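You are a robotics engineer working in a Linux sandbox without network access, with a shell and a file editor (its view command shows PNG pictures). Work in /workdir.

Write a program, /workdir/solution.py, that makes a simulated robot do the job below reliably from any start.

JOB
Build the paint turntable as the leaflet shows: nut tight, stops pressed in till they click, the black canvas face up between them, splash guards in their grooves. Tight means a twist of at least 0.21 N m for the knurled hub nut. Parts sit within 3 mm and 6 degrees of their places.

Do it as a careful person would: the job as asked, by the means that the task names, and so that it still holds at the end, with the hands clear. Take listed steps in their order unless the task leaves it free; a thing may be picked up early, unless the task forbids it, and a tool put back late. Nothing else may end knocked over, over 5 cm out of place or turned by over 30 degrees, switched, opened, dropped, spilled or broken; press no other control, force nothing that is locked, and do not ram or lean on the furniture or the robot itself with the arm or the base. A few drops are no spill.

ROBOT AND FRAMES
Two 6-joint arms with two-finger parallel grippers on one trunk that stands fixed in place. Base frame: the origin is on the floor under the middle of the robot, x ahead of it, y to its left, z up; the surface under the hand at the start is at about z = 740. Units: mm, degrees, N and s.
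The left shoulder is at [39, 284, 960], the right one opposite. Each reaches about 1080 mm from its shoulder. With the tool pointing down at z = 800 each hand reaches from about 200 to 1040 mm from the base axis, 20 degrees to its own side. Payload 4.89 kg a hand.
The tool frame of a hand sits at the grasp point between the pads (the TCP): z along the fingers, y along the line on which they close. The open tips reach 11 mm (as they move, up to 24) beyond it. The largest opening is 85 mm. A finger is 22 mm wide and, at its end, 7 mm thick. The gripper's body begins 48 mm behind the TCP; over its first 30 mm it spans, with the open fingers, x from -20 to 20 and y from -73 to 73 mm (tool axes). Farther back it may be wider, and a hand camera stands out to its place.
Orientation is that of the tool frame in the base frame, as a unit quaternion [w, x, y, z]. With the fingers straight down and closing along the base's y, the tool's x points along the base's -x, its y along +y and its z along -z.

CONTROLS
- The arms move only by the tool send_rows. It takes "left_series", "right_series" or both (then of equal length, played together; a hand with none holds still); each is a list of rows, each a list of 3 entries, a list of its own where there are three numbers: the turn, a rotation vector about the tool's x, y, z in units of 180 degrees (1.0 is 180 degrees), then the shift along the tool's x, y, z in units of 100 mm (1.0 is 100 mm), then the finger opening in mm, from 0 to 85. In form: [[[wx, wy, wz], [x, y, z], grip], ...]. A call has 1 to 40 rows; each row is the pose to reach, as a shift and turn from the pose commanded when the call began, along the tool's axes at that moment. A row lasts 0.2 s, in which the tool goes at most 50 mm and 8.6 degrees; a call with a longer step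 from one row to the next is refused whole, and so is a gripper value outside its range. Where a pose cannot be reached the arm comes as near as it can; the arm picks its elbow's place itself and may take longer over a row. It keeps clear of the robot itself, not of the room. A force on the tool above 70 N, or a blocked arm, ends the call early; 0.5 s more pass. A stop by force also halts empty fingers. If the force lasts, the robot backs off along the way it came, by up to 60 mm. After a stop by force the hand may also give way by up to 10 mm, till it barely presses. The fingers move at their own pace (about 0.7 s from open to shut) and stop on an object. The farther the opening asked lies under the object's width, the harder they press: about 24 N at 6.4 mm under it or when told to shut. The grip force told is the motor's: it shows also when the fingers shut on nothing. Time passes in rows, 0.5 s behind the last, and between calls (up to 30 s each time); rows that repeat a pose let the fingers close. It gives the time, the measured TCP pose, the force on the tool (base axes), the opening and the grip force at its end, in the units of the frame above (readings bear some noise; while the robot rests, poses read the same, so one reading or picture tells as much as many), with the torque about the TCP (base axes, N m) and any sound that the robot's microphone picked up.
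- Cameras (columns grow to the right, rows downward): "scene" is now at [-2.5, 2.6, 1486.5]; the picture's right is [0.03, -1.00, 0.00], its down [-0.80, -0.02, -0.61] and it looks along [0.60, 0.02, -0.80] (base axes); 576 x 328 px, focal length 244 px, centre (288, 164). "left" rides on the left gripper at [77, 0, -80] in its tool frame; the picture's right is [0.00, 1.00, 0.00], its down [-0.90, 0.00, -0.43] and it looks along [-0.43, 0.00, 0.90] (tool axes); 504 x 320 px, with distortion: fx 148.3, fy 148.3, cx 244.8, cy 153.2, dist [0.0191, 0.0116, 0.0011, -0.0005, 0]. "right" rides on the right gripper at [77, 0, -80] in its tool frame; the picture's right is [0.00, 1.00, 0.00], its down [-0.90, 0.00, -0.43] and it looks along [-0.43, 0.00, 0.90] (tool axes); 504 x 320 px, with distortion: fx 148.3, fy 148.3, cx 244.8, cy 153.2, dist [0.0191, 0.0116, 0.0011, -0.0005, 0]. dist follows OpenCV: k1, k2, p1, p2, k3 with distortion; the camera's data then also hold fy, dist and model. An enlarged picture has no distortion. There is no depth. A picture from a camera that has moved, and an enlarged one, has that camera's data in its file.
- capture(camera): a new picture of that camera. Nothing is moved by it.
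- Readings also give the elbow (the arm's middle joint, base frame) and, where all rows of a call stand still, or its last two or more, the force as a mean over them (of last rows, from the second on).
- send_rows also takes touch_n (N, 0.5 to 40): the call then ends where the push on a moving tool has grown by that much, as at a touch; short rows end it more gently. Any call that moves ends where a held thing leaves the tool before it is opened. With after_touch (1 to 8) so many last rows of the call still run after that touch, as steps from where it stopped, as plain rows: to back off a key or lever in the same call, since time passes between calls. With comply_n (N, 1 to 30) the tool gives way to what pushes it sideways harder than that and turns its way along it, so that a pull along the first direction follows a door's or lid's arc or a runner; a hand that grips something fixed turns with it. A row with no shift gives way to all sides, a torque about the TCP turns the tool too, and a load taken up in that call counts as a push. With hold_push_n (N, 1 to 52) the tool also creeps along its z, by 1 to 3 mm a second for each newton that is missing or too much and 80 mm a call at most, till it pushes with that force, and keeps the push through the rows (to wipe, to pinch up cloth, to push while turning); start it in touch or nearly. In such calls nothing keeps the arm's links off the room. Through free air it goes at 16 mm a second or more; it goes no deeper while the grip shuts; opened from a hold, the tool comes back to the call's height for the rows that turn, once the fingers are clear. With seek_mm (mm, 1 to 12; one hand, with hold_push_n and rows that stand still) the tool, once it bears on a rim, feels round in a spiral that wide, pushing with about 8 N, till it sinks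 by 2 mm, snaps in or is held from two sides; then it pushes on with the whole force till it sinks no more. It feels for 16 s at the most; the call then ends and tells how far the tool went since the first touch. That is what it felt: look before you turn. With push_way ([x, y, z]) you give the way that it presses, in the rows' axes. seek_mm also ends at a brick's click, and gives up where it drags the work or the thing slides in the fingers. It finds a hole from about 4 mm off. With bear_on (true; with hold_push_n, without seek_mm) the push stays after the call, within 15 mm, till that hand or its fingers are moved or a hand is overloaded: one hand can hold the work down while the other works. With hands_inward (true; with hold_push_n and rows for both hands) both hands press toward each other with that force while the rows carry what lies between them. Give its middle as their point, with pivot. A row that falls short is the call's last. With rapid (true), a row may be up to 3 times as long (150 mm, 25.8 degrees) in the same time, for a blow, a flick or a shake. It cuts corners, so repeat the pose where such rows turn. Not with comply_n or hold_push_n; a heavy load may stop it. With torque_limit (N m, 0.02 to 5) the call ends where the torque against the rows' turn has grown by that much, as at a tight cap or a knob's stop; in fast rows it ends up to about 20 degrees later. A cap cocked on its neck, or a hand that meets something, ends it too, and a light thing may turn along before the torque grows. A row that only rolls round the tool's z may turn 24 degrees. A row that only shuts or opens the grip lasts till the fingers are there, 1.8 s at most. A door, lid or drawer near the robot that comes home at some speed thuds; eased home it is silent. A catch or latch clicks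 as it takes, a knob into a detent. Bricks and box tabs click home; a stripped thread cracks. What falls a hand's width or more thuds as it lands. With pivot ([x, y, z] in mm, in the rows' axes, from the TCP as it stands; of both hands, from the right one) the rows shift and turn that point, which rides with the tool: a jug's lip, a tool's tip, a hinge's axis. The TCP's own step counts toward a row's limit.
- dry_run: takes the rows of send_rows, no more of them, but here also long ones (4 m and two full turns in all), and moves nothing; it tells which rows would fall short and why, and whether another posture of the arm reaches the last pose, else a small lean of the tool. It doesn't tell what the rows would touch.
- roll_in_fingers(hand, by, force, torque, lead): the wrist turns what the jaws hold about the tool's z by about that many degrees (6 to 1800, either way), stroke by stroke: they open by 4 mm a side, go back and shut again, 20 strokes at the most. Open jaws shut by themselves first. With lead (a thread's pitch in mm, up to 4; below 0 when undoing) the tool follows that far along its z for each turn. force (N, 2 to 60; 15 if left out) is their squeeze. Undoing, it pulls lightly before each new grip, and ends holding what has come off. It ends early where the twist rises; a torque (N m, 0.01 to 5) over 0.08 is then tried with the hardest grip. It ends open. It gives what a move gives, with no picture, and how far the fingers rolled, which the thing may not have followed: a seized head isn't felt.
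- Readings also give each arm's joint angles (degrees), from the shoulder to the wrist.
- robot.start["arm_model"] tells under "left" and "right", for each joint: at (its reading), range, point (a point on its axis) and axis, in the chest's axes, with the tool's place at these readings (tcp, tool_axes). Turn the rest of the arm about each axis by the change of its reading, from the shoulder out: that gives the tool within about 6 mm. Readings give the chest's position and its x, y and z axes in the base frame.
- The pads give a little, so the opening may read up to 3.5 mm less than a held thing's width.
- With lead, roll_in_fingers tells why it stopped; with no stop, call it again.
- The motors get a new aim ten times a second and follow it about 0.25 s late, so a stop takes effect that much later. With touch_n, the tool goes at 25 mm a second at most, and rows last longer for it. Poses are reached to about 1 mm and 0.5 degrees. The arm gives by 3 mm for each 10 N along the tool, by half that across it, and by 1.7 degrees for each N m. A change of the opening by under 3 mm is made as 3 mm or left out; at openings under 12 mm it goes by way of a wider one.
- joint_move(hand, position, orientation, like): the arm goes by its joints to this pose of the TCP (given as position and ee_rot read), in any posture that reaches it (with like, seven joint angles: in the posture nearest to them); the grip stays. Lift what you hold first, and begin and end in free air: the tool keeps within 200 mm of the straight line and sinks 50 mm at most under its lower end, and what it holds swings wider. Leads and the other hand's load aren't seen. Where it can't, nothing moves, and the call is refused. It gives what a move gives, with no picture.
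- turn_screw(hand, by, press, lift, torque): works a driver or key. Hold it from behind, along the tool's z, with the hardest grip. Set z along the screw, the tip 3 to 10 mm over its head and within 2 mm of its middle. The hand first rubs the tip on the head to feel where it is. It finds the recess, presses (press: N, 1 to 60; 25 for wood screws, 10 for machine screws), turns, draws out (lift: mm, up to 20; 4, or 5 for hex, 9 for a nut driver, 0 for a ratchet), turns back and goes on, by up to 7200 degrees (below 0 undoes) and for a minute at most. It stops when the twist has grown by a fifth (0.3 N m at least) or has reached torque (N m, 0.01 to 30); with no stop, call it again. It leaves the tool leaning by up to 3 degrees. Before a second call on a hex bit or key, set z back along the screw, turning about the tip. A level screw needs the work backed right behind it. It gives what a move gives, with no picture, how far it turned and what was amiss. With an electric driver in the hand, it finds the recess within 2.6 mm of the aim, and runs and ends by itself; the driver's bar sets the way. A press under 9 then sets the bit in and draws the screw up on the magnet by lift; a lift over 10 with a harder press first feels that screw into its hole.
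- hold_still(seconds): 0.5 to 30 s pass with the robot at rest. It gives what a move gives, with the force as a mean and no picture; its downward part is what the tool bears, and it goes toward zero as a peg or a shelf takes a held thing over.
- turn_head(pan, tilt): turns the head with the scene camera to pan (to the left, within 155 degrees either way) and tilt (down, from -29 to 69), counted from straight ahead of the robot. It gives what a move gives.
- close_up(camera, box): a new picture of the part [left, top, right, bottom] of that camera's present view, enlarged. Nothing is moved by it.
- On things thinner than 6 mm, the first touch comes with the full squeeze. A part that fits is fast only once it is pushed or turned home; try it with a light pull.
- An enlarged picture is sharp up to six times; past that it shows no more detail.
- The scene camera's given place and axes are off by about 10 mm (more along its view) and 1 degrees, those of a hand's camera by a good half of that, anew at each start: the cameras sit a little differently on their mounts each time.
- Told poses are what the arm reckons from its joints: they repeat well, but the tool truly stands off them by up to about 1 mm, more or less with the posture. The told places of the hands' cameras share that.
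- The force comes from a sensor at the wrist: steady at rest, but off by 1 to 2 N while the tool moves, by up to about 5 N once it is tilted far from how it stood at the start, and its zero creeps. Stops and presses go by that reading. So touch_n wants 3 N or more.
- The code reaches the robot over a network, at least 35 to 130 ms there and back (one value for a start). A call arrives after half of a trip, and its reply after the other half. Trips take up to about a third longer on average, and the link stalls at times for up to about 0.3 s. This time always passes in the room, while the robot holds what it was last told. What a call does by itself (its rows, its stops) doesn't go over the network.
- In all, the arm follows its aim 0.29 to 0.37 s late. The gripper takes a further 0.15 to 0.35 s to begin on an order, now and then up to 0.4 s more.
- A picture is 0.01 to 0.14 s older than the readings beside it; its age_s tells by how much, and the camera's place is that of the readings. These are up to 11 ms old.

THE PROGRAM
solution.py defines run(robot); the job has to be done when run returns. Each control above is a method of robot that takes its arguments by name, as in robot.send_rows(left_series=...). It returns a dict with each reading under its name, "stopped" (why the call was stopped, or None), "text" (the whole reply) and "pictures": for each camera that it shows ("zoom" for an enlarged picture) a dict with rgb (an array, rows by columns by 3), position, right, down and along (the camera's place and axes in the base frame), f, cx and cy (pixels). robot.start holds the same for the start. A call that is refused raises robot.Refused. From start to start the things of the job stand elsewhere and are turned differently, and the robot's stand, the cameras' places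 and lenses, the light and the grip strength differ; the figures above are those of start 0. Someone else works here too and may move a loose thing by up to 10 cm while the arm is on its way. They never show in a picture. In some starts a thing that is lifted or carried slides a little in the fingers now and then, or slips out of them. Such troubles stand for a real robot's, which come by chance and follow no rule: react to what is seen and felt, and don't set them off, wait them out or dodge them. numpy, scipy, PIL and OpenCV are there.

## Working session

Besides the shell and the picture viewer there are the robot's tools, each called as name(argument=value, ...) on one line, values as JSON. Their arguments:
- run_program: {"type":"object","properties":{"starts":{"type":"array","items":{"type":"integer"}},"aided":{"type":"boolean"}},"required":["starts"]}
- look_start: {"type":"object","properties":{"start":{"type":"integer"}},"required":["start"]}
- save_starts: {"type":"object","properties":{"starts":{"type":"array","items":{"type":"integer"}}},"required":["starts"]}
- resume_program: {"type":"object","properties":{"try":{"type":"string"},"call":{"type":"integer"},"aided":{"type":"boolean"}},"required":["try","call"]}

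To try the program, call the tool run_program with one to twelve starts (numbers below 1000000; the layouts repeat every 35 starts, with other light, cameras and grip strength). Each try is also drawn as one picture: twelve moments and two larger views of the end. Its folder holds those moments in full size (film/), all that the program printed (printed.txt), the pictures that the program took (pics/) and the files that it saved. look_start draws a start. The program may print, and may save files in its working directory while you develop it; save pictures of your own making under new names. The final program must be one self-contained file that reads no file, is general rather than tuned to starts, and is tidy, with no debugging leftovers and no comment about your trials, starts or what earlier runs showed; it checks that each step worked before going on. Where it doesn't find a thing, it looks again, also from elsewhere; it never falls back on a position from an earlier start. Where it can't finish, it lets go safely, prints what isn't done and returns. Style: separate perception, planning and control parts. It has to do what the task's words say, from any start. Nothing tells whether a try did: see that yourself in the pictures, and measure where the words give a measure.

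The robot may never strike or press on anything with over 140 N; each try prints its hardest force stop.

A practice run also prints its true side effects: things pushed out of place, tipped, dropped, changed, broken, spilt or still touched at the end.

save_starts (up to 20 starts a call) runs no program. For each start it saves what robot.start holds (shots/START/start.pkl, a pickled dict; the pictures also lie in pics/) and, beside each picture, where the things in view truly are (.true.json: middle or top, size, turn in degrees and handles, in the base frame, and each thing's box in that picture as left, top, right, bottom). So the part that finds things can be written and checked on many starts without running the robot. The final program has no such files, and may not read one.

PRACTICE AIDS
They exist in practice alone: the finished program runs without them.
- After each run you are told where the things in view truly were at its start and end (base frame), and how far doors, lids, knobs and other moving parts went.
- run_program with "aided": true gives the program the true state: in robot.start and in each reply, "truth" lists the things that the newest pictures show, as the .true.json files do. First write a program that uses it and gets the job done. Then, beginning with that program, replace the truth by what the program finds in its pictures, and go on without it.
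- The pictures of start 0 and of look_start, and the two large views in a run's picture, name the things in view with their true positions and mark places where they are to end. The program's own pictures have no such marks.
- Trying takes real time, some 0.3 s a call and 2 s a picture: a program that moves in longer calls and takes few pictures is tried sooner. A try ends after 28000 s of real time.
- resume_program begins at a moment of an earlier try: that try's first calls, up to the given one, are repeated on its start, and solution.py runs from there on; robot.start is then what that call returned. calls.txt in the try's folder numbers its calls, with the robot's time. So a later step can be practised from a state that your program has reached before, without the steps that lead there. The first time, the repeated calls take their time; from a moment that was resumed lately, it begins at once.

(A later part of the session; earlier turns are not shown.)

```bash
cd /workdir && cat src/e_kin.py && sed -n 1,300p src/f_plan.py
```

```text
# ======================================================================================
# Planning: the arms' kinematics and clearances
# ======================================================================================

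SHOULDER = vec(60.0, 420.0, 960.0)
UPPER_ARM, FOREARM, WRIST_LINK, HAND_LENGTH = 425.0, 392.0, 100.0, 242.0
UPPER_ARM_OFFSET, FOREARM_OFFSET, HAND_OFFSET = 138.0, 7.0, 134.0
JOINT_LOW = vec(-165, -90, 9, -62, -165, -171)
JOINT_HIGH = vec(165, 108, 160, 268, 165, 171)
SWING = vec(1, 1, 0.7, 0.4, 0.4, 0.2)  # how far each joint moves the hand, against the first
TRUNK = drum(150, 0, 1500)
MIRROR = {"left": vec(1, 1, 1), "right": vec(1, -1, 1)}


def tip_reach(opening):
    """How far the fingertips reach beyond the TCP."""
    return math.sqrt(57.15 ** 2 - (opening / 2 - 4.9) ** 2) - 32.0


def _arm_plane(swivel):
    """Returns the normal of the arm's plane and a function from an angle off the vertical to a direction in it."""
    out = heading(-swivel)
    return np.cross(EZ, out), lambda t: math.sin(math.radians(t)) * out + math.cos(math.radians(t)) * EZ


def _wrist_axes(q):
    normal, way = _arm_plane(q[0])
    slope = q[1] + q[2] - q[3] + 90
    z = math.sin(math.radians(q[4])) * way(slope + 90) - math.cos(math.radians(q[4])) * normal
    return way(slope), z


def solve_joints(side, tool, near_roll=0.0):
    """The six joint angles for a tool pose, or None."""
    m = MIRROR[side]
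    p, R = tool.p * m, tool.R * np.outer(m, m)
    wrist = p - HAND_LENGTH * R[:, 2] - SHOULDER
    span = math.hypot(wrist[0], wrist[1])
    if span < HAND_OFFSET + 40:
        return None
    swivel = -math.degrees(math.atan2(wrist[1], wrist[0]) + math.asin(HAND_OFFSET / span))
    normal, way = _arm_plane(swivel)
    bend = math.degrees(math.acos(np.clip(-R[:, 2] @ normal, -1, 1)))
    slope = math.degrees(math.atan2(R[:, 2] @ way(90), R[2, 2])) - 90
    end = wrist - WRIST_LINK * way(slope)
    r, h = end @ way(90), end[2]
    cosine = (r * r + h * h - UPPER_ARM ** 2 - FOREARM ** 2) / (2 * UPPER_ARM * FOREARM)
    if abs(cosine) > 1:
        return None
    elbow = math.acos(cosine)
    lift = math.atan2(r, h) - math.atan2(FOREARM * math.sin(elbow), UPPER_ARM + FOREARM * math.cos(elbow))
    lift, elbow = math.degrees(lift), math.degrees(elbow)
    pitch = wrap(lift + elbow + 90 - slope - 103) + 103
    x0 = -way(slope)
    roll = -math.degrees(math.atan2(R[:, 0] @ np.cross(R[:, 2], x0), R[:, 0] @ x0))
    return vec(swivel, lift, elbow, pitch, bend, near_roll + wrap(roll - near_roll))


def tool_pose(side, q):
    """The tool pose at these joint angles."""
    normal, way = _arm_plane(q[0])
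    a, z = _wrist_axes(q)
    p = (SHOULDER - HAND_OFFSET * normal + UPPER_ARM * way(q[1]) + FOREARM * way(q[1] + q[2])
         + WRIST_LINK * a + HAND_LENGTH * z)
    m = MIRROR[side]
    return Pose(p * m, np.c_[-a, np.cross(a, z), z] @ rot(-q[5] * EZ) * np.outer(m, m))


def joints_allowed(q):
    return q is not None and bool(np.all(q >= JOINT_LOW) and np.all(q <= JOINT_HIGH)) and q[4] > 7


def _chain(start, end, count, radius):
    return np.c_[np.linspace(start, end, count), np.full(count, radius)]


def link_balls(side, q):
    """Balls (x, y, z, radius) that cover the arm from the shoulder to the gripper's body."""
    normal, way = _arm_plane(q[0])
    a, z = _wrist_axes(q)
    upper = SHOULDER - UPPER_ARM_OFFSET * normal
    elbow = SHOULDER - FOREARM_OFFSET * normal + UPPER_ARM * way(q[1])
    w1 = elbow + FOREARM * way(q[1] + q[2])
    w2 = w1 - (HAND_OFFSET - FOREARM_OFFSET) * normal
    w3 = w2 + WRIST_LINK * a
    balls = np.vstack([
        _chain(upper, upper + UPPER_ARM * way(q[1]), 9, 60.0), _chain(elbow, w1, 15, 42.0),
        _chain(w1 + 22 * normal, w2, 7, 42.0), _chain(w2 - 22 * a, w3, 6, 42.0),
        _chain(w3 - 32 * z, w3 + 112 * z, 9, 40.0)])
    balls[:, :3] *= MIRROR[side]
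    return balls


@functools.lru_cache(maxsize=None)
def gripper_balls(opening):
    """Balls in the tool frame that cover the fingers, their links and the camera."""
    tip, half = tip_reach(opening), opening / 2
    knuckle = vec(0, 54 + 0.14 * opening, -72 - 0.09 * opening)
    parts = [_chain((x, half + 3.5, tip - 3.5), (x, half + 3.5, tip - 36), 6, 3.5) for x in (-7.5, 0, 7.5)]
    parts += [_chain((0, half + 7, tip - 13), (0, half + 8, tip - 40), 4, 6.5),
              _chain((0, half + 21, tip - 54), knuckle, 5, 13.0), _chain(knuckle, (0, 30, -88), 3, 12.0),
              _chain((0, 12, -70), (0, 24, -88), 2, 21.0)]
    finger = np.vstack(parts)
    extras = np.vstack([_chain((82, 0, -93), (45, 0, -114), 3, 19.0), _chain((-45, 0, -90), (-45, 0, -106), 2, 17.0)])
    return np.vstack([finger, finger * vec(1, -1, 1, 1), extras])


def placed_balls(balls, pose):
    return np.c_[pose(balls[:, :3]), balls[:, 3]]


# ======================================================================================
# Planning: the bench as it is known, free paths, grasps and viewpoints
# ======================================================================================

PARKED = {"left": tool_down((340, 580, 1100)), "right": tool_down((340, -510, 1150))}
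OTHER = {"left": "right", "right": "left"}
HAND_CAMERA = Pose((77, 0, -80), rot(-25.35 * EY) @ rot(90 * EZ))
SIDE_COST = {"left": 0.0, "right": 0.5}
LINK_MARGIN, ARM_MARGIN, TRAVEL_MARGIN = 12.0, 10.0, 14.0
ON_SIDE = 60.0  # a thing tilted more than this has to be tipped up before it can be mounted


class Setback(Exception):
    """A step went wrong in a way that is worth another try."""


class NoWay(Setback):
    """An arm cannot get to a pose."""


class Bench:
    """The things found so far, the holders they came in, and the spots of the bare table where some of them lay."""

    def __init__(self):
        self.things, self.holders, self.spots = [], [], []
        self.base = self.leaflet = None

    def all(self, shape):
        return [t for t in self.things if t.shape is shape]

    def solids(self, without=()):
        things = [t for t in (self.base, self.leaflet, *self.things) if t and t not in without]
        return [s for t in things for s in t.solids()] + self.holders

    def obstacles(self, without=()):
        """The solids, the table, the trunk, and the ground behind the leaflet, which no camera surveys."""
        behind = [slab(216, 156, -150, 6).placed(LEAFLET.solids[0].pose), block((-215, -600, 0), (215, -150, 275)),
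                  block((-320, -600, 0), (320, -230, 275))]
        table = block((150, -1500, TABLE_Z - 100), (2000, 1500, TABLE_Z))
        return [table, TRUNK, *(s.placed(self.leaflet.pose) for s in behind), *self.solids(without)]

    def move(self, thing, pose):
        """Puts a thing at a pose, with all that is mounted on it."""
        change = pose @ thing.pose.inv()
        for rider in (t for t in self.things if t.rides_on(thing)):
            rider.pose = (change @ rider.pose).levelled()
        thing.pose = pose

    def gap_under(self, thing, pose):
        """How far a thing at this pose would be from the nearest thing that could bear it."""
        return Solids(self.obstacles([thing])).distances(pose(thing.shape.edges[:, :3])).min()

    def settled(self, thing, pose):
        """A measured pose laid flat on the top that it nearly lies on, or else just kept out of the table."""
        solids = self.obstacles([thing])
        tops = [s.pose.p[2] + s.half[2] for s, gap in zip(solids, Solids(solids).distances(pose.p[None])) if gap < 3]
        floor = min(tops, key=lambda top: abs(top - pose.p[2]), default=math.inf)
        if abs(floor - pose.p[2]) < 3 and pose.tilt < max(ASKEW, 90 / thing.shape.radius):
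            return pose.levelled().at_height(floor)
        return pose.raised(max(0.0, TABLE_Z - pose(thing.shape.edges[:, :3])[:, 2].min()))

    def add_holders(self):
        """Adds what the parts stand in or on, and the corner past the leaflet where the paint is kept."""
        for shape, beyond, half_width, top in ((WASHER, 22, 17, 6), (STOP, 30, 17, 14), (GUARD, 20, 68, 28)):
            places = np.array([t.pose.p for t in self.all(shape)])
            first, last = max(itertools.product(places, places), key=lambda pair: np.linalg.norm(pair[0] - pair[1]))
            row = upright(*(first + last)[:2] / 2, TABLE_Z, bearing_of(last - first))
            self.holders.append(slab(np.linalg.norm(last - first) / 2 + beyond, half_width, 0, top).placed(row))
        self.spots = [t.pose.p for t in self.things if t.pose.p[2] < TABLE_Z + 1]
        self.holders += [drum(7, -18, 0).placed(t.pose) for t in self.all(WASHER)]
        canvas = self.all(CANVAS)[0].pose
        self.holders += [slab(x, y, -40, 0).placed(canvas) for x, y in ((72, 33), (33, 72))]
        corner = upright(canvas.p[0], self.leaflet.pose.p[1], TABLE_Z)
        self.holders += [block((x, -500, 0), (500, y, 195)).placed(corner) for x, y in ((10, -95), (80, -55))]


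def arm_balls(side, q, opening):
    return np.vstack([link_balls(side, q), placed_balls(gripper_balls(opening), tool_pose(side, q))])


def load_balls(shape, pose_in_tool):
    points = np.vstack([thinned(shape.edges, 90)[:, :3], shape.edges[shape.edges[:, 2].argmin(), :3]])
    points = np.vstack([points, *(s.pose(-s.half[2] * EZ) for s in shape.solids)])
    return np.c_[pose_in_tool(points), np.zeros(len(points))]


def hand_balls(opening, shape=None, pose_in_tool=None):
    """Balls in the tool frame that cover the gripper and what it holds."""
    return np.vstack([gripper_balls(opening), *([load_balls(shape, pose_in_tool)] if shape else [])])


class Space:
    """The room that one arm has between solids and the balls of the other arm."""

    def __init__(self, side, solids, other_arm):
        self.side, self.solid_list, self.solids, self.other_arm = side, solids, Solids(solids), other_arm

    def gaps(self, q, body):
        """How far the arm with this hand keeps from each solid, and from the other arm."""
        links = link_balls(self.side, q) + vec(0, 0, 0, LINK_MARGIN)
        balls = np.vstack([links, placed_balls(body, tool_pose(self.side, q))])
        apart = cdist(balls[:, :3], self.other_arm[:, :3]) - balls[:, 3:] - self.other_arm[:, 3]
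        return np.r_[(self.solids.distances(balls[:, :3]) - balls[:, 3]).min(axis=1), apart.min() - ARM_MARGIN]

    def joints(self, tool):
        q = solve_joints(self.side, tool)
        return q if joints_allowed(q) else None

    def cost(self, tool, body, least_gap=-0.4):
        """How cramped a tool pose is; infinite if it is out of reach or touches something."""
        q = self.joints(tool)
        if q is None:
            return math.inf
        gaps = self.gaps(q, body)
        if gaps.min() < least_gap:
            return math.inf
        room = np.r_[q - JOINT_LOW, JOINT_HIGH - q]
        return np.exp(-gaps / 7).sum() + 0.7 * np.exp(-room / 9).sum() + 0.1 * (q[5] / 90) ** 2

    def line_cost(self, tools, body, least_gap=-0.4):
        """The mean cost along straight moves through some tool poses."""
        costs = [self.cost(tools[0], body, least_gap)]
        for a, b in zip(tools, tools[1:]):
            count = max(1, math.ceil(a.gap(b)[0] / 22))
            for k in range(count):
                if costs[-1] < math.inf:
                    costs.append(self.cost(a.toward(b, (k + 1) / count), body, least_gap))
            if costs[-1] == math.inf or np.abs(self.joints(a) - self.joints(b)).max() > 60:
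                return math.inf
        return np.mean(costs)

    def bears(self, shape, pose):
        """Tells whether there is something under all of a thing's foot."""
        return self.solids.distances(pose(shape.edges[shape.edges[:, 2] < 0.5, :3])).min(axis=0).max() < 1.0

    def lets_pass(self, shape, poses, graze=0.3):
        """Tells whether a thing gets through some poses without closing in on a solid by more than a graze."""
        steps = [a.toward(b, t) for a, b in zip(poses, poses[1:]) for t in np.linspace(0, 1, 2 + int(a.gap(b)[0] / 8))]
        gaps = (self.solids.distances(pose(shape.edges[::2, :3])).min(axis=1) for pose in steps)
        least = np.minimum(next(gaps) - graze, 4.0)
        return all(np.all(gap >= least) for gap in gaps)

    def raised(self, tool, z):
        """Joint angles with the tool as it is turned but at a height, drawn toward the shoulder as reach requires."""
        inward = unit(flat(SHOULDER * MIRROR[self.side] - tool.p))
        options = (self.joints(tool.at_height(max(z, tool.p[2])).shifted(10 * k * inward)) for k in range(25))
        return next((q for q in options if q is not None), None)

    def route(self, start, goal, body, upside=None):
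        """Joint angles to pass on the way to a tool pose; upside is the tool's direction that has to stay up."""
        end, here = self.joints(goal), tool_pose(self.side, start)
        if end is None:
            raise NoWay(f"the {self.side} arm does not reach {goal.p.round()}")
        ends = np.minimum(self.gaps(start, body), self.gaps(end, body))
        least_up = None if upside is None else min(here.R[2] @ upside, goal.R[2] @ upside) - 0.15

        def free(a, b, margin):
            count = 1 + math.ceil(np.abs((b - a) * SWING).sum() / 1.2)
            for t in sorted(np.linspace(0, 1, count), key=lambda t: (t * 7.3) % 1):
                q = a + t * (b - a)
                if np.any(self.gaps(q, body) < np.minimum(margin, ends - 1.0)):
                    return False
                if upside is not None and tool_pose(self.side, q).R[2] @ upside < least_up:
                    return False
            return True

        heights = range(int(min(here.p[2], goal.p[2])) + 30, 1300, 35)
        lifts = [[self.raised(here, z), self.raised(goal, z)] for z in heights]
        for margin in (TRAVEL_MARGIN, TRAVEL_MARGIN / 3):
            for vias in ([], *lifts):
                stations = [start, *vias, end]
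                if all(q is not None for q in vias) and all(free(a, b, margin) for a, b in zip(stations, stations[1:])):
                    return stations[1:]
            vias = [*itertools.chain(*lifts), *map(self.joints, poses_between(here, goal))]
            stations = shortest_way([start, end, *(q for q in vias if q is not None and free(q, q, margin))],
                                    functools.partial(free, margin=margin))
            if stations:
                return stations
        raise NoWay(f"no free path for the {self.side} arm to {goal.p.round()}")

    def seen_share(self, tool, points, opening, carried=()):
        """The share of the points that the hand's camera would see from a tool pose."""
        camera = tool @ HAND_CAMERA
        q = camera.inv()(points)
        inside = (np.abs(q[:, 0]) < 1.4 * q[:, 2]) & (np.abs(q[:, 1]) < 0.9 * q[:, 2])
        own = [s.placed(tool) for s in (*gripper_blockers(opening), *carried)]
        return (inside & unhidden(camera.p, points, [*own, *self.solid_list])).mean()

    def viewpoint(self, tools, points, body, opening, carried=()):
        """Of some tool poses, the earlier ones preferred, a free one that shows the points well."""
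        best, best_score = None, -math.inf
        for rank, tool in enumerate(tools):
            score = self.seen_share(tool, points, opening, carried) - 0.3 * rank / len(tools)
            if score > best_score:
                score -= 0.05 * self.cost(tool, body, 8.0)
                if score > best_score:
                    best, best_score = tool, score
        if best is None:
            raise NoWay(f"no free viewpoint for the {self.side} hand")
        return best


def shortest_way(stations, is_free):
    """The joint angles to pass from the first of some stations to the second by free moves; None if there are none."""
    lengths, cleared = cdist(np.array(stations) * SWING, np.array(stations) * SWING) ** 1.4 + 25, set()
    for _ in range(400):
        following, way = dijkstra(lengths, indices=1, return_predecessors=True)[1], [0]
        if following[0] < 0:
            break
        while way[-1] != 1:
            way.append(following[way[-1]])
        for a, b in sorted(set(zip(way, way[1:])) - cleared):
            if not is_free(stations[a], stations[b]):
                lengths[a, b] = lengths[b, a] = 0
                break
            cleared.add((a, b))
        else:
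            return [stations[k] for k in way[1:]]
    return None


def poses_between(start, goal):
    """Poses scattered round and over the straight way between two."""
    chance = np.random.default_rng(0)
    shifts = chance.uniform((-220, -220, 0), (220, 220, 380), (70, 3)) * chance.uniform(0.15, 1, (70, 1))
    return [start.toward(goal, t).shifted(shift) for t, shift in zip(np.linspace(-0.3, 1.3, 70).clip(0, 1), shifts)]


def poses_around(tool):
    """Poses near a tool pose and turned like it, the nearest first."""
    shifts = [vec(x, y, z) for x in range(-30, 151, 30) for y in (0, 40, -40, 75, -75) for z in (0, 35, 70)]
    ahead = upright(0, 0, 0, bearing_of(-tool.R[:, 0])).R
    return [tool.shifted(ahead @ s) for s in sorted(shifts, key=np.linalg.norm)]


def poses_facing(point, distance, yaw=0.0, lean=0.0):
    """Tool poses whose camera looks at a point from about this distance, turn and lean, the closest to these first."""
    options = itertools.product(range(-180, 180, 30), (0, 12, 24, 36), (0, 40, 90))
    poses = []
    for turn, more_lean, farther in sorted(options, key=lambda o: abs(o[0]) / 60 + o[1] / 12 + o[2] / 50):
        tool = tool_down((0, 0, 0), yaw + turn, lean + more_lean)
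        camera = point - (distance + farther) * (tool.R @ unit(vec(-0.14, 0, 1)))
        poses.append(tool.shifted(camera - tool(HAND_CAMERA.p)))
    return poses


def poses_before_face(middle, normal, present):
    """Tool poses whose camera looks down on an upright face from either side, those by the present one first."""
    pairs = zip(*(poses_facing(middle, 270, bearing_of(way), 36) for way in (normal, -normal)))
    tools = [tool for pair in pairs for tool in pair
             if 0.45 < abs(unit(middle - tool(HAND_CAMERA.p)) @ normal) < 0.88]
    return sorted(tools, key=lambda tool: tool.gap(present)[0] > 25)


class Grasp:
    """A way to hold a thing: the tool's pose in the thing's frame as it closes and once it has lifted.

    The hand comes from back, opened to wide. A pinch is taken with the fingertips on the floor.
    """

    def __init__(self, tool, width, wide, back, cost=0.0, lifted=None, is_pinch=False):
        self.tool, self.width, self.wide, self.back, self.cost = tool, width, wide, back, cost
        self.lifted, self.is_pinch = lifted or tool, is_pinch
        self.shut, self.release = width - 8.0 if width > 20 else 0.0, min(wide, width + 11)


def drop_height(shape, place, tool, width):
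    """How far over its place a thing is let go, so that the fingertips of this tool pose keep off what bears it."""
    tips = tool([(*c, tip_reach(width)) for c in rectangle(11, width / 2 + 7)])
    foot = place.p[2] if place.tilt < ASKEW else place(shape.edges[:, :3])[:, 2].min()
    return 0.0 if shape is CANVAS else max(0.0, foot + 1 - tips[:, 2].min())


def tips_at(point, tool, width):
    """The tool so shifted that its fingertips, shut on this width, end at a point."""
    return Pose(point - tool.R[:, 2] * tip_reach(width), tool.R)


def touching(point, tool):
    """The tool so shifted that the lowest part of its shut fingertips lies at a point."""
    corners = np.array([(*c, tip_reach(0)) for c in rectangle(10.5, 6.5)]) @ tool.R.T
    return Pose(point - np.average(corners, axis=0, weights=np.exp(corners[:, 2].min() - corners[:, 2])), tool.R)


def round_grasps(width, tips, leans, rise):
    """Across a round thing, the fingertips this high over its foot."""
    grasps = []
    for yaw, lean, gap in itertools.product(range(0, 360, 15), leans, (13, 7)):
        corner = 11 * abs(math.sin(math.radians(lean)))
        height = tips + corner if tips > 0 else tips
        grasps.append(Grasp(tips_at(height * EZ, tool_down(EZ, yaw, lean), width), width, width + gap, rise * EZ,
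                            abs(lean) / 25 + (13 - gap) / 10))
    return grasps


def slanting_grasps(shape, width, reaches):
    """Across a round thing from any direction; reaches are where the fingertips end, aside of its middle and past it."""
    grasps = []
    for yaw, lean in itertools.product(range(0, 360, 15), range(-135, 136, 15)):
        tool = tool_down(EZ, yaw, lean)
```

```bash
cd /workdir && sed -n 301,520p src/f_plan.py
```

```text
        grasps += [Grasp(tips_at(shape.middle + tool.R @ vec(aside, 0, past), tool, width), width, width + gap,
                         -45 * tool.R[:, 2], 0.3 + abs(lean) / 40 + (13 - gap) / 10 + abs(aside) / 30 + (4 - past) / 4)
                   for aside, past in reaches for gap in (13, 7)]
    return grasps


def pinches(width):
    """Across a thin disc that lies flat. Square fingertips ride up over its rim, so they lean and meet it by a corner."""
    grasps = []
    for yaw, lean, ahead in itertools.product(range(0, 360, 15), (15, -15, 28, -28), (9, 12, 7)):
        tips = math.copysign(ahead, lean) * heading(yaw) + (0.2 + 11 * math.sin(math.radians(abs(lean)))) * EZ
        grasps.append(Grasp(tips_at(tips, tool_down(EZ, yaw, lean), width), width, width + 8, 35 * EZ,
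                            abs(lean) / 60 + abs(ahead - 9) / 6, is_pinch=True))
    return grasps


def bar_grasps():
    grasps = []
    for yaw, offset, lean, roll in itertools.product((0, 180), (50, 65, 80, -50), (0, 10, 20, 30, 40), (0, 12, -12)):
        tool = tool_down(EZ, yaw, lean).turned(roll * EX)
        tips = (2 + 11 * math.sin(math.radians(lean)) + abs(roll) / 3) * EZ - offset * heading(yaw)
        cost = lean / 50 + abs(roll) / 8 + abs(offset - 50) / 200
        grasps += [Grasp(tips_at(tips, tool, 24), 24, wide, -45 * tool.R[:, 2], cost + (38 - wide) / 10)
                   for wide in (38, 32)]
    return grasps


def guard_grasps():
    return [Grasp(tips_at(71 * EZ - 17 * heading(yaw), tool_down(EZ, yaw, lean), 5), 5, 22, 50 * EZ, abs(lean) / 15)
            for yaw in (0, 180) for lean in (0, 12, -12)]


def canvas_grasps():
    """From the side near a corner, where the canvas overhangs its block.

    The lower pad meets its rim first and scoops it up, so that it swings level with the pads as it lifts.
    """
    def on_lower_pad(rim, tool, opening):
        return tool.shifted(rim - tool((0, -np.sign(tool.R[2, 1]) * opening / 2, tip_reach(opening) - 26)))

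    grasps = []
    for edge, corner, skew, pitch, side in itertools.product(QUARTERS, (50, -50), range(-40, 41, 10),
                                                             (4, 8, 12, 16, 20), (1, -1)):
        rim, yaw = upright(0, 0, 0, edge)((-75, corner - skew / 3, 0)), edge + skew
        grasps.append(Grasp(on_lower_pad(rim, tool_level(EZ, yaw, pitch, side), 40), 18, 52, -52 * heading(yaw),
                            abs(skew) / 80 + pitch / 30, on_lower_pad(rim, tool_level(EZ, yaw, 0, side), 18)))
    return grasps


GRASPS = {WASHER: round_grasps(34, -5, (0, 8, 16), 45), BEARING: round_grasps(40, 2, (0, 15, -15), 45),
          HUB: round_grasps(56, 6, (0, 15, -15, 30), 68), NUT: round_grasps(32, 2, (0, 15, -15), 45),
          STOP: round_grasps(26, 1.5, (0,), 45), ORANGE_BAR: bar_grasps(), GREEN_BAR: bar_grasps(),
          GUARD: guard_grasps(), CANVAS: canvas_grasps()}
PINCHES, OFF_MIDDLE = pinches(34), [(0, 4), (6, 3), (-6, 3)]
AWKWARD_GRASPS = {WASHER: slanting_grasps(WASHER, 34, [(x, z) for x in (0, 6, -6) for z in (4, 2.5)]) + PINCHES,
                  BEARING: slanting_grasps(BEARING, 40, OFF_MIDDLE), HUB: slanting_grasps(HUB, 56, [(0, 7)]),
                  NUT: slanting_grasps(NUT, 32, OFF_MIDDLE), STOP: slanting_grasps(STOP, 26, OFF_MIDDLE)}
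LIFT_FREE = {GUARD: 22.0, STOP: 11.0, WASHER: 4.0}
# where a fingertip is set on a thing to draw it along, and how far it may be drawn
DRAGS = {**{bar: ([(x, 0, BAR_HEIGHT) for x in (92, -92)], (70, 110, 150)) for bar in BARS},
         **{disc: (disc.core[::2], (25, 50, 80)) for disc in DISCS}}


class Seat:
    """Where a thing belongs on its parent.

    The poses are equally good and in the parent's frame; entry is how far above them the thing comes free;
    marks are points of the parent that the carrying hand's camera has to see to tell where the seat is,
    and turn is by how much that view may correct the parent's turn. A thing that stops less than slack short is in.
    A snug seat has no lead-in, so the way into it is found by feel, and the thing may rub in it.
    """

    def __init__(self, parent, poses, entry, marks=None, turn=0.0, slack=3.0, is_snug=False):
        self.parent, self.poses, self.entry = parent, poses, entry
        self.marks, self.turn, self.slack, self.is_snug = marks, turn, slack, is_snug

    def places(self):
        return [self.parent.pose @ p for p in self.poses]

    def nearest(self, pose):
        return min(self.places(), key=lambda p: sum(p.gap(pose)))


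def turns_at(x, z, yaws=range(0, 360, 15)):
    return [upright(x, 0, z, yaw) for yaw in yaws]


def table_seat(bench, thing, tilts):
    """Free places on the table for a thing that lies askew, tipped up to some tilts."""
    shape, pose, solids = thing.shape, thing.pose, Solids(bench.solids([thing]))
    spots = [spot for spot in bench.spots if np.linalg.norm(flat(spot - pose.p)) > 30 or pose.tilt not in tilts]
    spots = [spot for spot in spots if solids.distances(spot[None] + 5 * EZ).min() > shape.radius + 12]
    hinge = unit(np.cross(EZ, pose.R[:, 2]))
    poses = [shape.laid(rot(yaw * EZ) @ rot((tilt - pose.tilt) * hinge) @ pose.R, spot)
             for spot in spots for tilt in tilts for yaw in range(0, 360, 30)]
    return Seat(Thing(shape, Pose()), poses, 6.0, slack=6.0)


def next_seats(bench, thing, seat):
    """Where to take a thing next, the best first: to its seat, to where it is tipped up, or only to more room."""
    tilt = thing.pose.tilt
    if tilt < ON_SIDE:
        yield seat
    if tilt > (ON_SIDE if thing.shape is STOP else ASKEW):
        yield table_seat(bench, thing, [46] if thing.shape is STOP else [t for t in (0, 22, 44) if t < tilt - 2])
    if tilt > ASKEW:
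        yield table_seat(bench, thing, [tilt])


def way_out(space, thing, grasp):
    """Tool poses that lift a grasped thing free: straight up, or else sideways first. None if there are none."""
    tool, hold = thing.pose @ grasp.tool, grasp.tool.inv()
    rise = {GUARD: 112.0, HUB: 35.0}.get(thing.shape, 45.0)
    first = tool.raised(LIFT_FREE.get(thing.shape, 4.0) + 3)
    slides = [d * heading(yaw) for d in (15, 40, 70, 110) for yaw in range(0, 360, 30)]
    for slide in (0 * EX, *slides):
        path = [first, first.shifted(slide), tool.shifted(slide).raised(rise)]
        if (space.lets_pass(thing.shape, [pose @ hold for pose in path])
                and space.line_cost(path, gripper_balls(grasp.width), 0.9) < math.inf):
            return path
    return None


def best_place(space, shape, grasp, places, entry):
    """The cost of the least cramped of some places for a thing in this grasp, and that place."""
    shut, options = gripper_balls(grasp.width), [(math.inf, 0)]
    tools = [place @ grasp.lifted for place in places]
    drops = [drop_height(shape, place, tool, grasp.width) for place, tool in zip(places, tools)]
    rough = [space.cost(tool.raised(drop), shut) if drop < entry + 3 else math.inf for tool, drop in zip(tools, drops)]
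    for k in (k for k in np.argsort(rough)[:3] if rough[k] < math.inf):
        tool = tools[k].raised(drops[k])
        options.append((space.line_cost([tool, tools[k].raised(entry + 12)], shut)
                        + 0.5 * space.line_cost([tool, tool.shifted(places[k].R @ grasp.back)],
                                                gripper_balls(grasp.release)), k))
    cost, k = min(options)
    return cost, places[k]


Plan = collections.namedtuple("Plan", "cost side grasp place")


def grasp_plans(spaces, thing, seat, grasps):
    """Ways to move a thing to its seat with one of the grasps, the best first."""
    options, plans = [], []
    grasps = [g for g in grasps if seat.poses and (thing.pose.R[2] @ g.tool.R[:, 2] < -0.6 or thing.shape is CANVAS)]
    for space, grasp in itertools.product(spaces, grasps):
        cost = space.cost(thing.pose @ grasp.tool, gripper_balls(grasp.wide))
        if cost < math.inf and (thing.shape is not WASHER
                                or space.cost(thing.pose @ grasp.tool, gripper_balls(grasp.width)) < math.inf):
            options.append((cost + SIDE_COST[space.side] + grasp.cost, space, grasp))
    for cost, space, grasp in sorted(options, key=lambda option: option[0]):
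        if sum(plan.side == space.side for plan in plans) >= 8:
            continue
        tool = thing.pose @ grasp.tool
        hover = tool.shifted(thing.pose.R @ grasp.back)
        cost += 0.5 * space.line_cost([tool, hover], gripper_balls(grasp.wide))
        if cost < math.inf:
            place_cost, place = best_place(space, thing.shape, grasp, seat.places(), seat.entry)
            if place_cost < math.inf and way_out(space, thing, grasp):
                cost += 1.5 * (1 - space.seen_share(hover, thing.pose(thing.shape.core), grasp.wide))
                plans.append(Plan(cost + place_cost, space.side, grasp, place))
    return sorted(plans, key=lambda plan: plan.cost)


def drag_plans(spaces, thing):
    """Ways (side, tool, way) to draw a level thing by a fingertip to where it is easily grasped, the best first."""
    def hardship(moved):
        return min(space.cost(moved @ g.tool, gripper_balls(g.wide)) + g.cost for space in spaces for g in grasps)

    shape, pose, shut = thing.shape, thing.pose, gripper_balls(0)
    if pose.tilt > ASKEW or shape not in DRAGS:
        return []
    (spots, lengths), plans = DRAGS[shape], []
    grasps = [g for g in (PINCHES if shape is WASHER else GRASPS[shape])[::2] if g.cost < 1]
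    ways = [length * heading(yaw) for length in lengths for yaw in range(0, 360, 30)]
    ways = [(2 * min(hardship(pose.shifted(way)), 9) + np.linalg.norm(way) / lengths[-1], way) for way in ways
            if spaces[0].bears(shape, pose.shifted(way)) and spaces[0].lets_pass(shape, [pose, pose.shifted(way)], 1.5)]
    for space, spot in itertools.product(spaces, pose(spots)):
        tools = [touching(spot, tool_down(EZ, yaw).turned(lean * heading(axis)))
                 for yaw in range(-120, 121, 60) for axis in range(0, 360, 10) for lean in (10, 20, 30, 38, 45)]
        tools = cheapest(tools, lambda tool: space.cost(tool, shut) + 1 + tool.R[2, 2])[:6]
        plans += [(cost + space.line_cost([tool, tool.shifted(way), tool.shifted(way).raised(35)], shut)
                   + space.cost(tool, shut), space.side, tool, way) for cost, way in ways for tool in tools]
    return [plan[1:] for plan in cheapest(plans, lambda plan: plan[0])]


def cheapest(options, cost):
    """The options that are possible at all, the cheapest first."""
    costs = [cost(option) for option in options]
    return [options[k] for k in np.argsort(costs) if costs[k] < math.inf]


def bar_ends(bars):
    """Frames at the middle of the cross whose x runs out along each half of each bar."""
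    return [bar.pose @ upright(0, 0, 0, yaw) for bar in bars for yaw in (0, 180)]


def straddle(end, radius, lean, opening):
    """The tool with a finger on either side of a bar's end, its camera outward."""
    return end @ tips_at(vec(radius, 0, 4 + lean / 30), tool_down(EZ, 180, lean), opening)


def pressing_poses(spaces, knobs):
    """The cost and, for each side, the tool pose that lays shut fingertips on one of two knobs."""
    best_cost, best_tools, shut = math.inf, None, gripper_balls(0)
    for order in (knobs, knobs[::-1]):
        options = []
        for space, knob, other in zip(spaces, order, order[::-1]):
            tools = [(tips_at(knob, tool_down(EZ, yaw).turned(lean * np.cross(EZ, unit(knob - other))), 0), lean)
                     for yaw in range(-180, 180, 20) for lean in (0, 8, 16)]
            costs = [(space.line_cost([tool.raised(6), tool.raised(40)], shut) + lean / 10, tool) for tool, lean in tools]
            options.append([(cost, tool, arm_balls(space.side, space.joints(tool), 0)) for cost, tool in costs
                            if cost < math.inf and space.joints(tool) is not None])
        for a, b in itertools.product(*options):
            if a[0] + b[0] < best_cost:
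                apart = (cdist(a[2][:, :3], b[2][:, :3]) - a[2][:, 3:] - b[2][:, 3]).min()
                cost = a[0] + b[0] + 8 * math.exp(-(apart - 35) / 12)
                if apart > 35 and cost < best_cost:
                    best_cost, best_tools = cost, {spaces[0].side: a[1], spaces[1].side: b[1]}
    return best_cost, best_tools
```

```bash
cd /workdir && cat src/g_control.py
```

```text
# ======================================================================================
# Control: the hands
# ======================================================================================

GIVE = 0.3  # how far an arm yields along its tool for each newton
LIGHT_TOUCH, RUBBING_PUSH, RUBS = 1.5, 4.0, (2.0, 3.0, 3.5)


class Slipped(Setback):
    """The held thing has left the fingers."""


class Link:
    """The robot's calls and its latest readings."""

    def __init__(self, robot):
        self.robot, self.readings, self.clicks = robot, dict(robot.start), 0

    def call(self, name, **arguments):
        try:
            reply = getattr(self.robot, name)(**arguments)
        except self.robot.Refused as refusal:
            raise Setback(f"{name} was refused: {refusal}") from refusal
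        self.readings.update(reply)
        self.clicks += sum(line.count("snap") for line in reply["text"].splitlines() if "heard" in line)
        return reply

    def enlarge(self, camera, lens, place, points, margin):
        """A picture from a camera at a place, enlarged to show some points with a margin in mm round them."""
        q = place.inv()(points)
        depth, size = np.maximum(q[:, 2:], 30), vec(*lens["rgb"].shape[1::-1])
        pixels = vec(lens["cx"], lens["cy"]) + lens["f"] * q[:, :2] / depth
        pad = 1.25 * margin * lens["f"] / depth
        low, high = np.clip((pixels - pad).min(axis=0), 0, size), np.clip((pixels + pad).max(axis=0), 0, size)
        half = size / 2 * np.clip(((high - low) / size).max(), 1 / 6, 0.9)
        middle = np.clip((low + high) / 2, half + 0.01, size - half - 0.01)
        return self.call("close_up", camera=camera, box=[*map(float, middle - half), *map(float, middle + half)])[
            "pictures"]["zoom"]


def paced(path, step, turn):
    """Poses along path(t) for t up to 1, eased in and out, at most step and turn apart."""
    fine = np.linspace(0, 1, 25)
    poses = [path(t) for t in fine]
    length = np.cumsum([0, *(1e-6 + (a.gap(b) / vec(step, turn)).max() for a, b in zip(poses, poses[1:]))])
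    u = np.linspace(0, 1, 1 + math.ceil(1.5 * length[-1]))[1:]
    return [path(t) for t in np.interp((3 - 2 * u) * u * u * length[-1], length, fine)]


class Hand:
    """One arm with its gripper and camera. load is the thing it holds, hold that thing's pose in the tool frame."""

    def __init__(self, link, side):
        self.link, self.side, self.lens = link, side, link.readings["pictures"][side]
        self.grip, self.mount, self.brightness = 85.0, Pose(), None
        self.load = self.hold = self.empty_below = None

    def reading(self, name):
        return self.link.readings[f"{self.side}_{name}"]

    @property
    def pose(self):
        w, x, y, z = self.reading("ee_rot")
        return Pose(self.reading("position"), Rotation.from_quat([x, y, z, w]).as_matrix())

    @property
    def joints(self):
        read = np.delete(self.reading("joint angles"), 2)
        solved = solve_joints(self.side, self.pose, near_roll=read[5])
        return solved if solved is not None and np.abs(solved - read).max() < 8 else read

    @property
    def width(self):
        return float(np.clip(self.reading("gripper_width"), 0, 85))

    def balls(self):
        """Balls in the tool frame that cover the gripper, as it is and as it is told to be, and its load."""
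        if self.load:
            return hand_balls(round(self.width), self.load.shape, self.hold)
        return np.vstack([gripper_balls(opening) for opening in {round(self.width), round(self.grip)}])

    def rows(self, poses):
        here = self.pose.inv()
        return [[(rotvec_of(d.R) / 180).tolist(), (d.p / 100).tolist(), float(self.grip)]
                for d in (here @ pose for pose in poses)]

    def play(self, poses, **options):
        """Moves through the poses, a row each. Tells whether a touch that was asked for ended the move."""
        while poses:
            here = self.pose
            count = next((k for k, pose in enumerate(poses[:40]) if here.gap(pose)[1] > 165), 40)
            if np.any(here.gap(poses[0]) > vec(49, 8.4)):
                poses, count = paced(lambda t: here.toward(poses[0], t), 20, 4) + poses[1:], 1
            reply = self.link.call("send_rows", **{f"{self.side}_series": self.rows(poses[:count])}, **options)
            stopped = reply["stopped"] or ""
            if self.load:
                self.load.pose = self.pose @ self.hold
            if self.load and ("left the tool" in stopped or self.width < self.empty_below):
                self.load = None
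                raise Slipped(f"what the {self.side} hand held slipped out")
            if "as much as was asked" in stopped:
                return True
            if stopped and "left the tool" not in stopped:
                raise Setback(stopped)
            poses = poses[len(poses[:count]) - bool(stopped):]
        return False

    def legs(self, poses, step, turn):
        ends = [self.pose, *poses]
        return [p for a, b in zip(ends, poses) for p in paced(functools.partial(a.toward, b), step, turn)]

    def go(self, *poses, step=30.0, turn=6.0):
        """Moves in straight lines."""
        self.play(self.legs(poses, step, turn))

    def sweep(self, stations, step, turn):
        """Moves by way of some joint angles."""
        poses = []
        for a, b in zip([self.joints, *stations], stations):
            poses += paced(lambda t: tool_pose(self.side, a + t * (b - a)), step, turn)
        self.play(poses)

    def settle(self, pose, within_mm=0.55, within_degrees=0.35):
        """Moves to a pose nearby and corrects what the arm fell short of it."""
        for _ in range(3):
            if np.all(self.pose.gap(pose) < vec(within_mm, within_degrees)):
                return
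            self.go(pose)
        if np.any(self.pose.gap(pose) > vec(3, 2)):
            raise NoWay(f"the {self.side} hand does not get to {pose.p.round()}")

    def feel(self, pose, force, step=4.0):
        """Moves toward a pose till something pushes back; gives the way that was left, 0 without a touch."""
        here = self.pose
        count = 1 + int(max(here.gap(pose) / vec(step, 4.0)))
        touched = self.play([here.toward(pose, (k + 1) / count) for k in range(count)], touch_n=force)
        return max(0.0, (pose.p - self.pose.p) @ unit(pose.p - here.p)) if touched else 0.0

    def thread_down(self, tool, heights, enough, force):
        """Sinks through some heights over a tool pose, going on from wherever a lead-in pushes the hand.

        Tells whether it got down to the height that is enough.
        """
        floor, height = tool.p[2], math.inf
        for _ in range(10):
            touched = self.play([tool.at_height(floor + h) for h in heights if h < height - 0.5], touch_n=force)
            tool, last, height = self.pose, height, self.pose.p[2] - floor
            if not touched or height < enough or height > last - 0.6:
                break
        return height < enough

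    def force_at_rest(self):
        self.link.call("hold_still", seconds=0.5)
        return np.array(self.reading("force"))

    def dip(self, depth, axes):
        """Dips the held thing into a snug seat, rubbing it about on the rim till it drops in; tells whether it did.

        Rubbing may also ease the push by turning the thing in the fingers, so it is then tried a little deeper.
        """
        def push_after(poses):
            self.play(poses)
            return self.force_at_rest() - free

        free = self.force_at_rest()
        push = push_after(self.legs([self.pose.raised(-depth)], 2.0, 4.0))
        if push[2] < LIGHT_TOUCH:
            return True
        figure = [axes @ vec(0.7 * math.sin(t), math.sin(4 * t), 0) for t in np.linspace(0, 2 * math.pi, 33)]
        for reach in RUBS:
            eased = self.pose.raised(GIVE * max(0.0, push[2] - RUBBING_PUSH))
            push = push_after([*(eased.shifted(reach * way) for way in figure), self.pose])
            if push[2] < LIGHT_TOUCH:
                deeper = self.pose.shifted(GIVE * flat(push)).raised(-depth)
                return push_after(self.legs([deeper], 2.0, 4.0))[2] < 1.6 * LIGHT_TOUCH
        return False

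    def jaws(self, opening):
        self.grip = opening
        self.play([self.pose])

    def seize(self, thing, grasp):
        """Shuts the fingers on a thing; tells whether they hold it."""
        self.jaws(grasp.shut)
        short = (thing.pose @ grasp.tool).inv()(self.pose.p) * vec(1, 0, 1)
        if abs(self.width - grasp.width) < (grasp.width - grasp.shut) / 2 and self.reading("grasp_force") > 5:
            self.load, self.hold = thing, grasp.lifted.inv().shifted(-short)
            self.empty_below, thing.parent = (grasp.width + grasp.shut) / 2, None
        return bool(self.load)

    def let_go(self, opening):
        self.load = None
        self.jaws(opening)

    def screw(self, travel, pitch, twist):
        """Turns what lies between the fingers down its thread; tells whether the twist was reached near its end."""
        turned, expected = 0.0, 360 * travel / pitch
        for _ in range(12):
            reply = self.link.call("roll_in_fingers", hand=self.side, by=float(np.clip(expected + 240 - turned, 360, 1800)),
                                   force=15, torque=twist, lead=pitch)
            self.grip, turned = self.width, turned + reply["fingers rolled"]
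            if "torque asked" in (reply["stopped"] or "") and turned > expected - 480:
                return True
            if turned > expected + 1080:
                break
        return False

    def blockers(self):
        return [s.placed(self.pose) for s in gripper_blockers(self.width)]

    def look(self, points, margin):
        picture = self.link.enlarge(self.side, self.lens, self.pose @ HAND_CAMERA @ self.mount, points, margin)
        return View(picture, self.mount, self.blockers(), self.brightness)


class Rig:
    """Both hands, moving among the things on the bench."""

    def __init__(self, robot):
        self.link, self.bench = Link(robot), Bench()
        self.hands = {side: Hand(self.link, side) for side in OTHER}

    def other(self, hand):
        return self.hands[OTHER[hand.side]]

    def space(self, hand, without=(), other_at=None):
        """The room of a hand, with the other one where it is or, if given, at another pose."""
        other = self.other(hand)
        q = other.joints if other_at is None else solve_joints(other.side, other_at)
        return Space(hand.side, self.bench.obstacles([hand.load, *without]), arm_balls(other.side, q, round(other.width)))

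    def space_alone(self, hand, without=()):
        return self.space(hand, without, PARKED[OTHER[hand.side]])

    def travel(self, hand, goal):
        if np.all(hand.pose.gap(goal) < vec(2, 1)):
            return
        upside = hand.hold.R[:, 2] if hand.load else None
        stations = self.space(hand).route(hand.joints, goal, hand.balls(), upside)
        hand.sweep(stations, *((28, 4) if hand.load and hand.load.shape is CANVAS else (44, 7.8)))
        hand.settle(goal, 2.5, 1.2)

    def park(self, hand):
        self.travel(hand, PARKED[hand.side])

    def give_room(self, hand):
        """Parks the other hand."""
        self.park(self.other(hand))

    def move_to_see(self, hand, tools, points, without=()):
        """Moves to the best of some tool poses for a view of the points, of those to which there is a free path."""
        carried = [s.placed(hand.hold) for s in hand.load.shape.solids] if hand.load else []
        space = self.space(hand)
        space.solid_list = self.bench.solids([hand.load, *without]) + self.other(hand).blockers()
        for _ in range(6):
            tool = space.viewpoint(tools, points, hand.balls(), hand.width if hand.load else hand.grip, carried)
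            try:
                return self.travel(hand, tool)
            except NoWay:
                tools = [other for other in tools if np.any(other.gap(tool) > vec(60, 35))]
        raise NoWay(f"no free path to a viewpoint for the {hand.side} hand")

    def play_both(self, poses):
        """Moves both hands together through their poses."""
        reply = self.link.call("send_rows", **{f"{side}_series": self.hands[side].rows(poses[side]) for side in poses})
        if reply["stopped"]:
            raise Setback(reply["stopped"])

    def press_both(self, tools, push):
        """From above, lowers both hands past their tool poses till each pushes so hard."""
        def move(depths):
            self.play_both({side: [tool.raised(-d) for d in depths] for side, tool in tools.items()})

        move([-15, -8, -4, -4, -4])
        zero = {side: hand.reading("force")[2] for side, hand in self.hands.items()}
        move([*np.arange(-3, 6.1, 1.0), 6, 6])
        for _ in range(3):
            lacking = {side: push - hand.reading("force")[2] + zero[side] for side, hand in self.hands.items()}
            if max(lacking.values()) < 3:
                break
            deeper = {side: [hand.pose.raised(-GIVE * lacking[side] * t) for t in (0.3, 0.6, 1, 1, 1)]
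                      for side, hand in self.hands.items()}
            self.play_both(deeper)
        move([-4, -10, -20, -35, -35])
```

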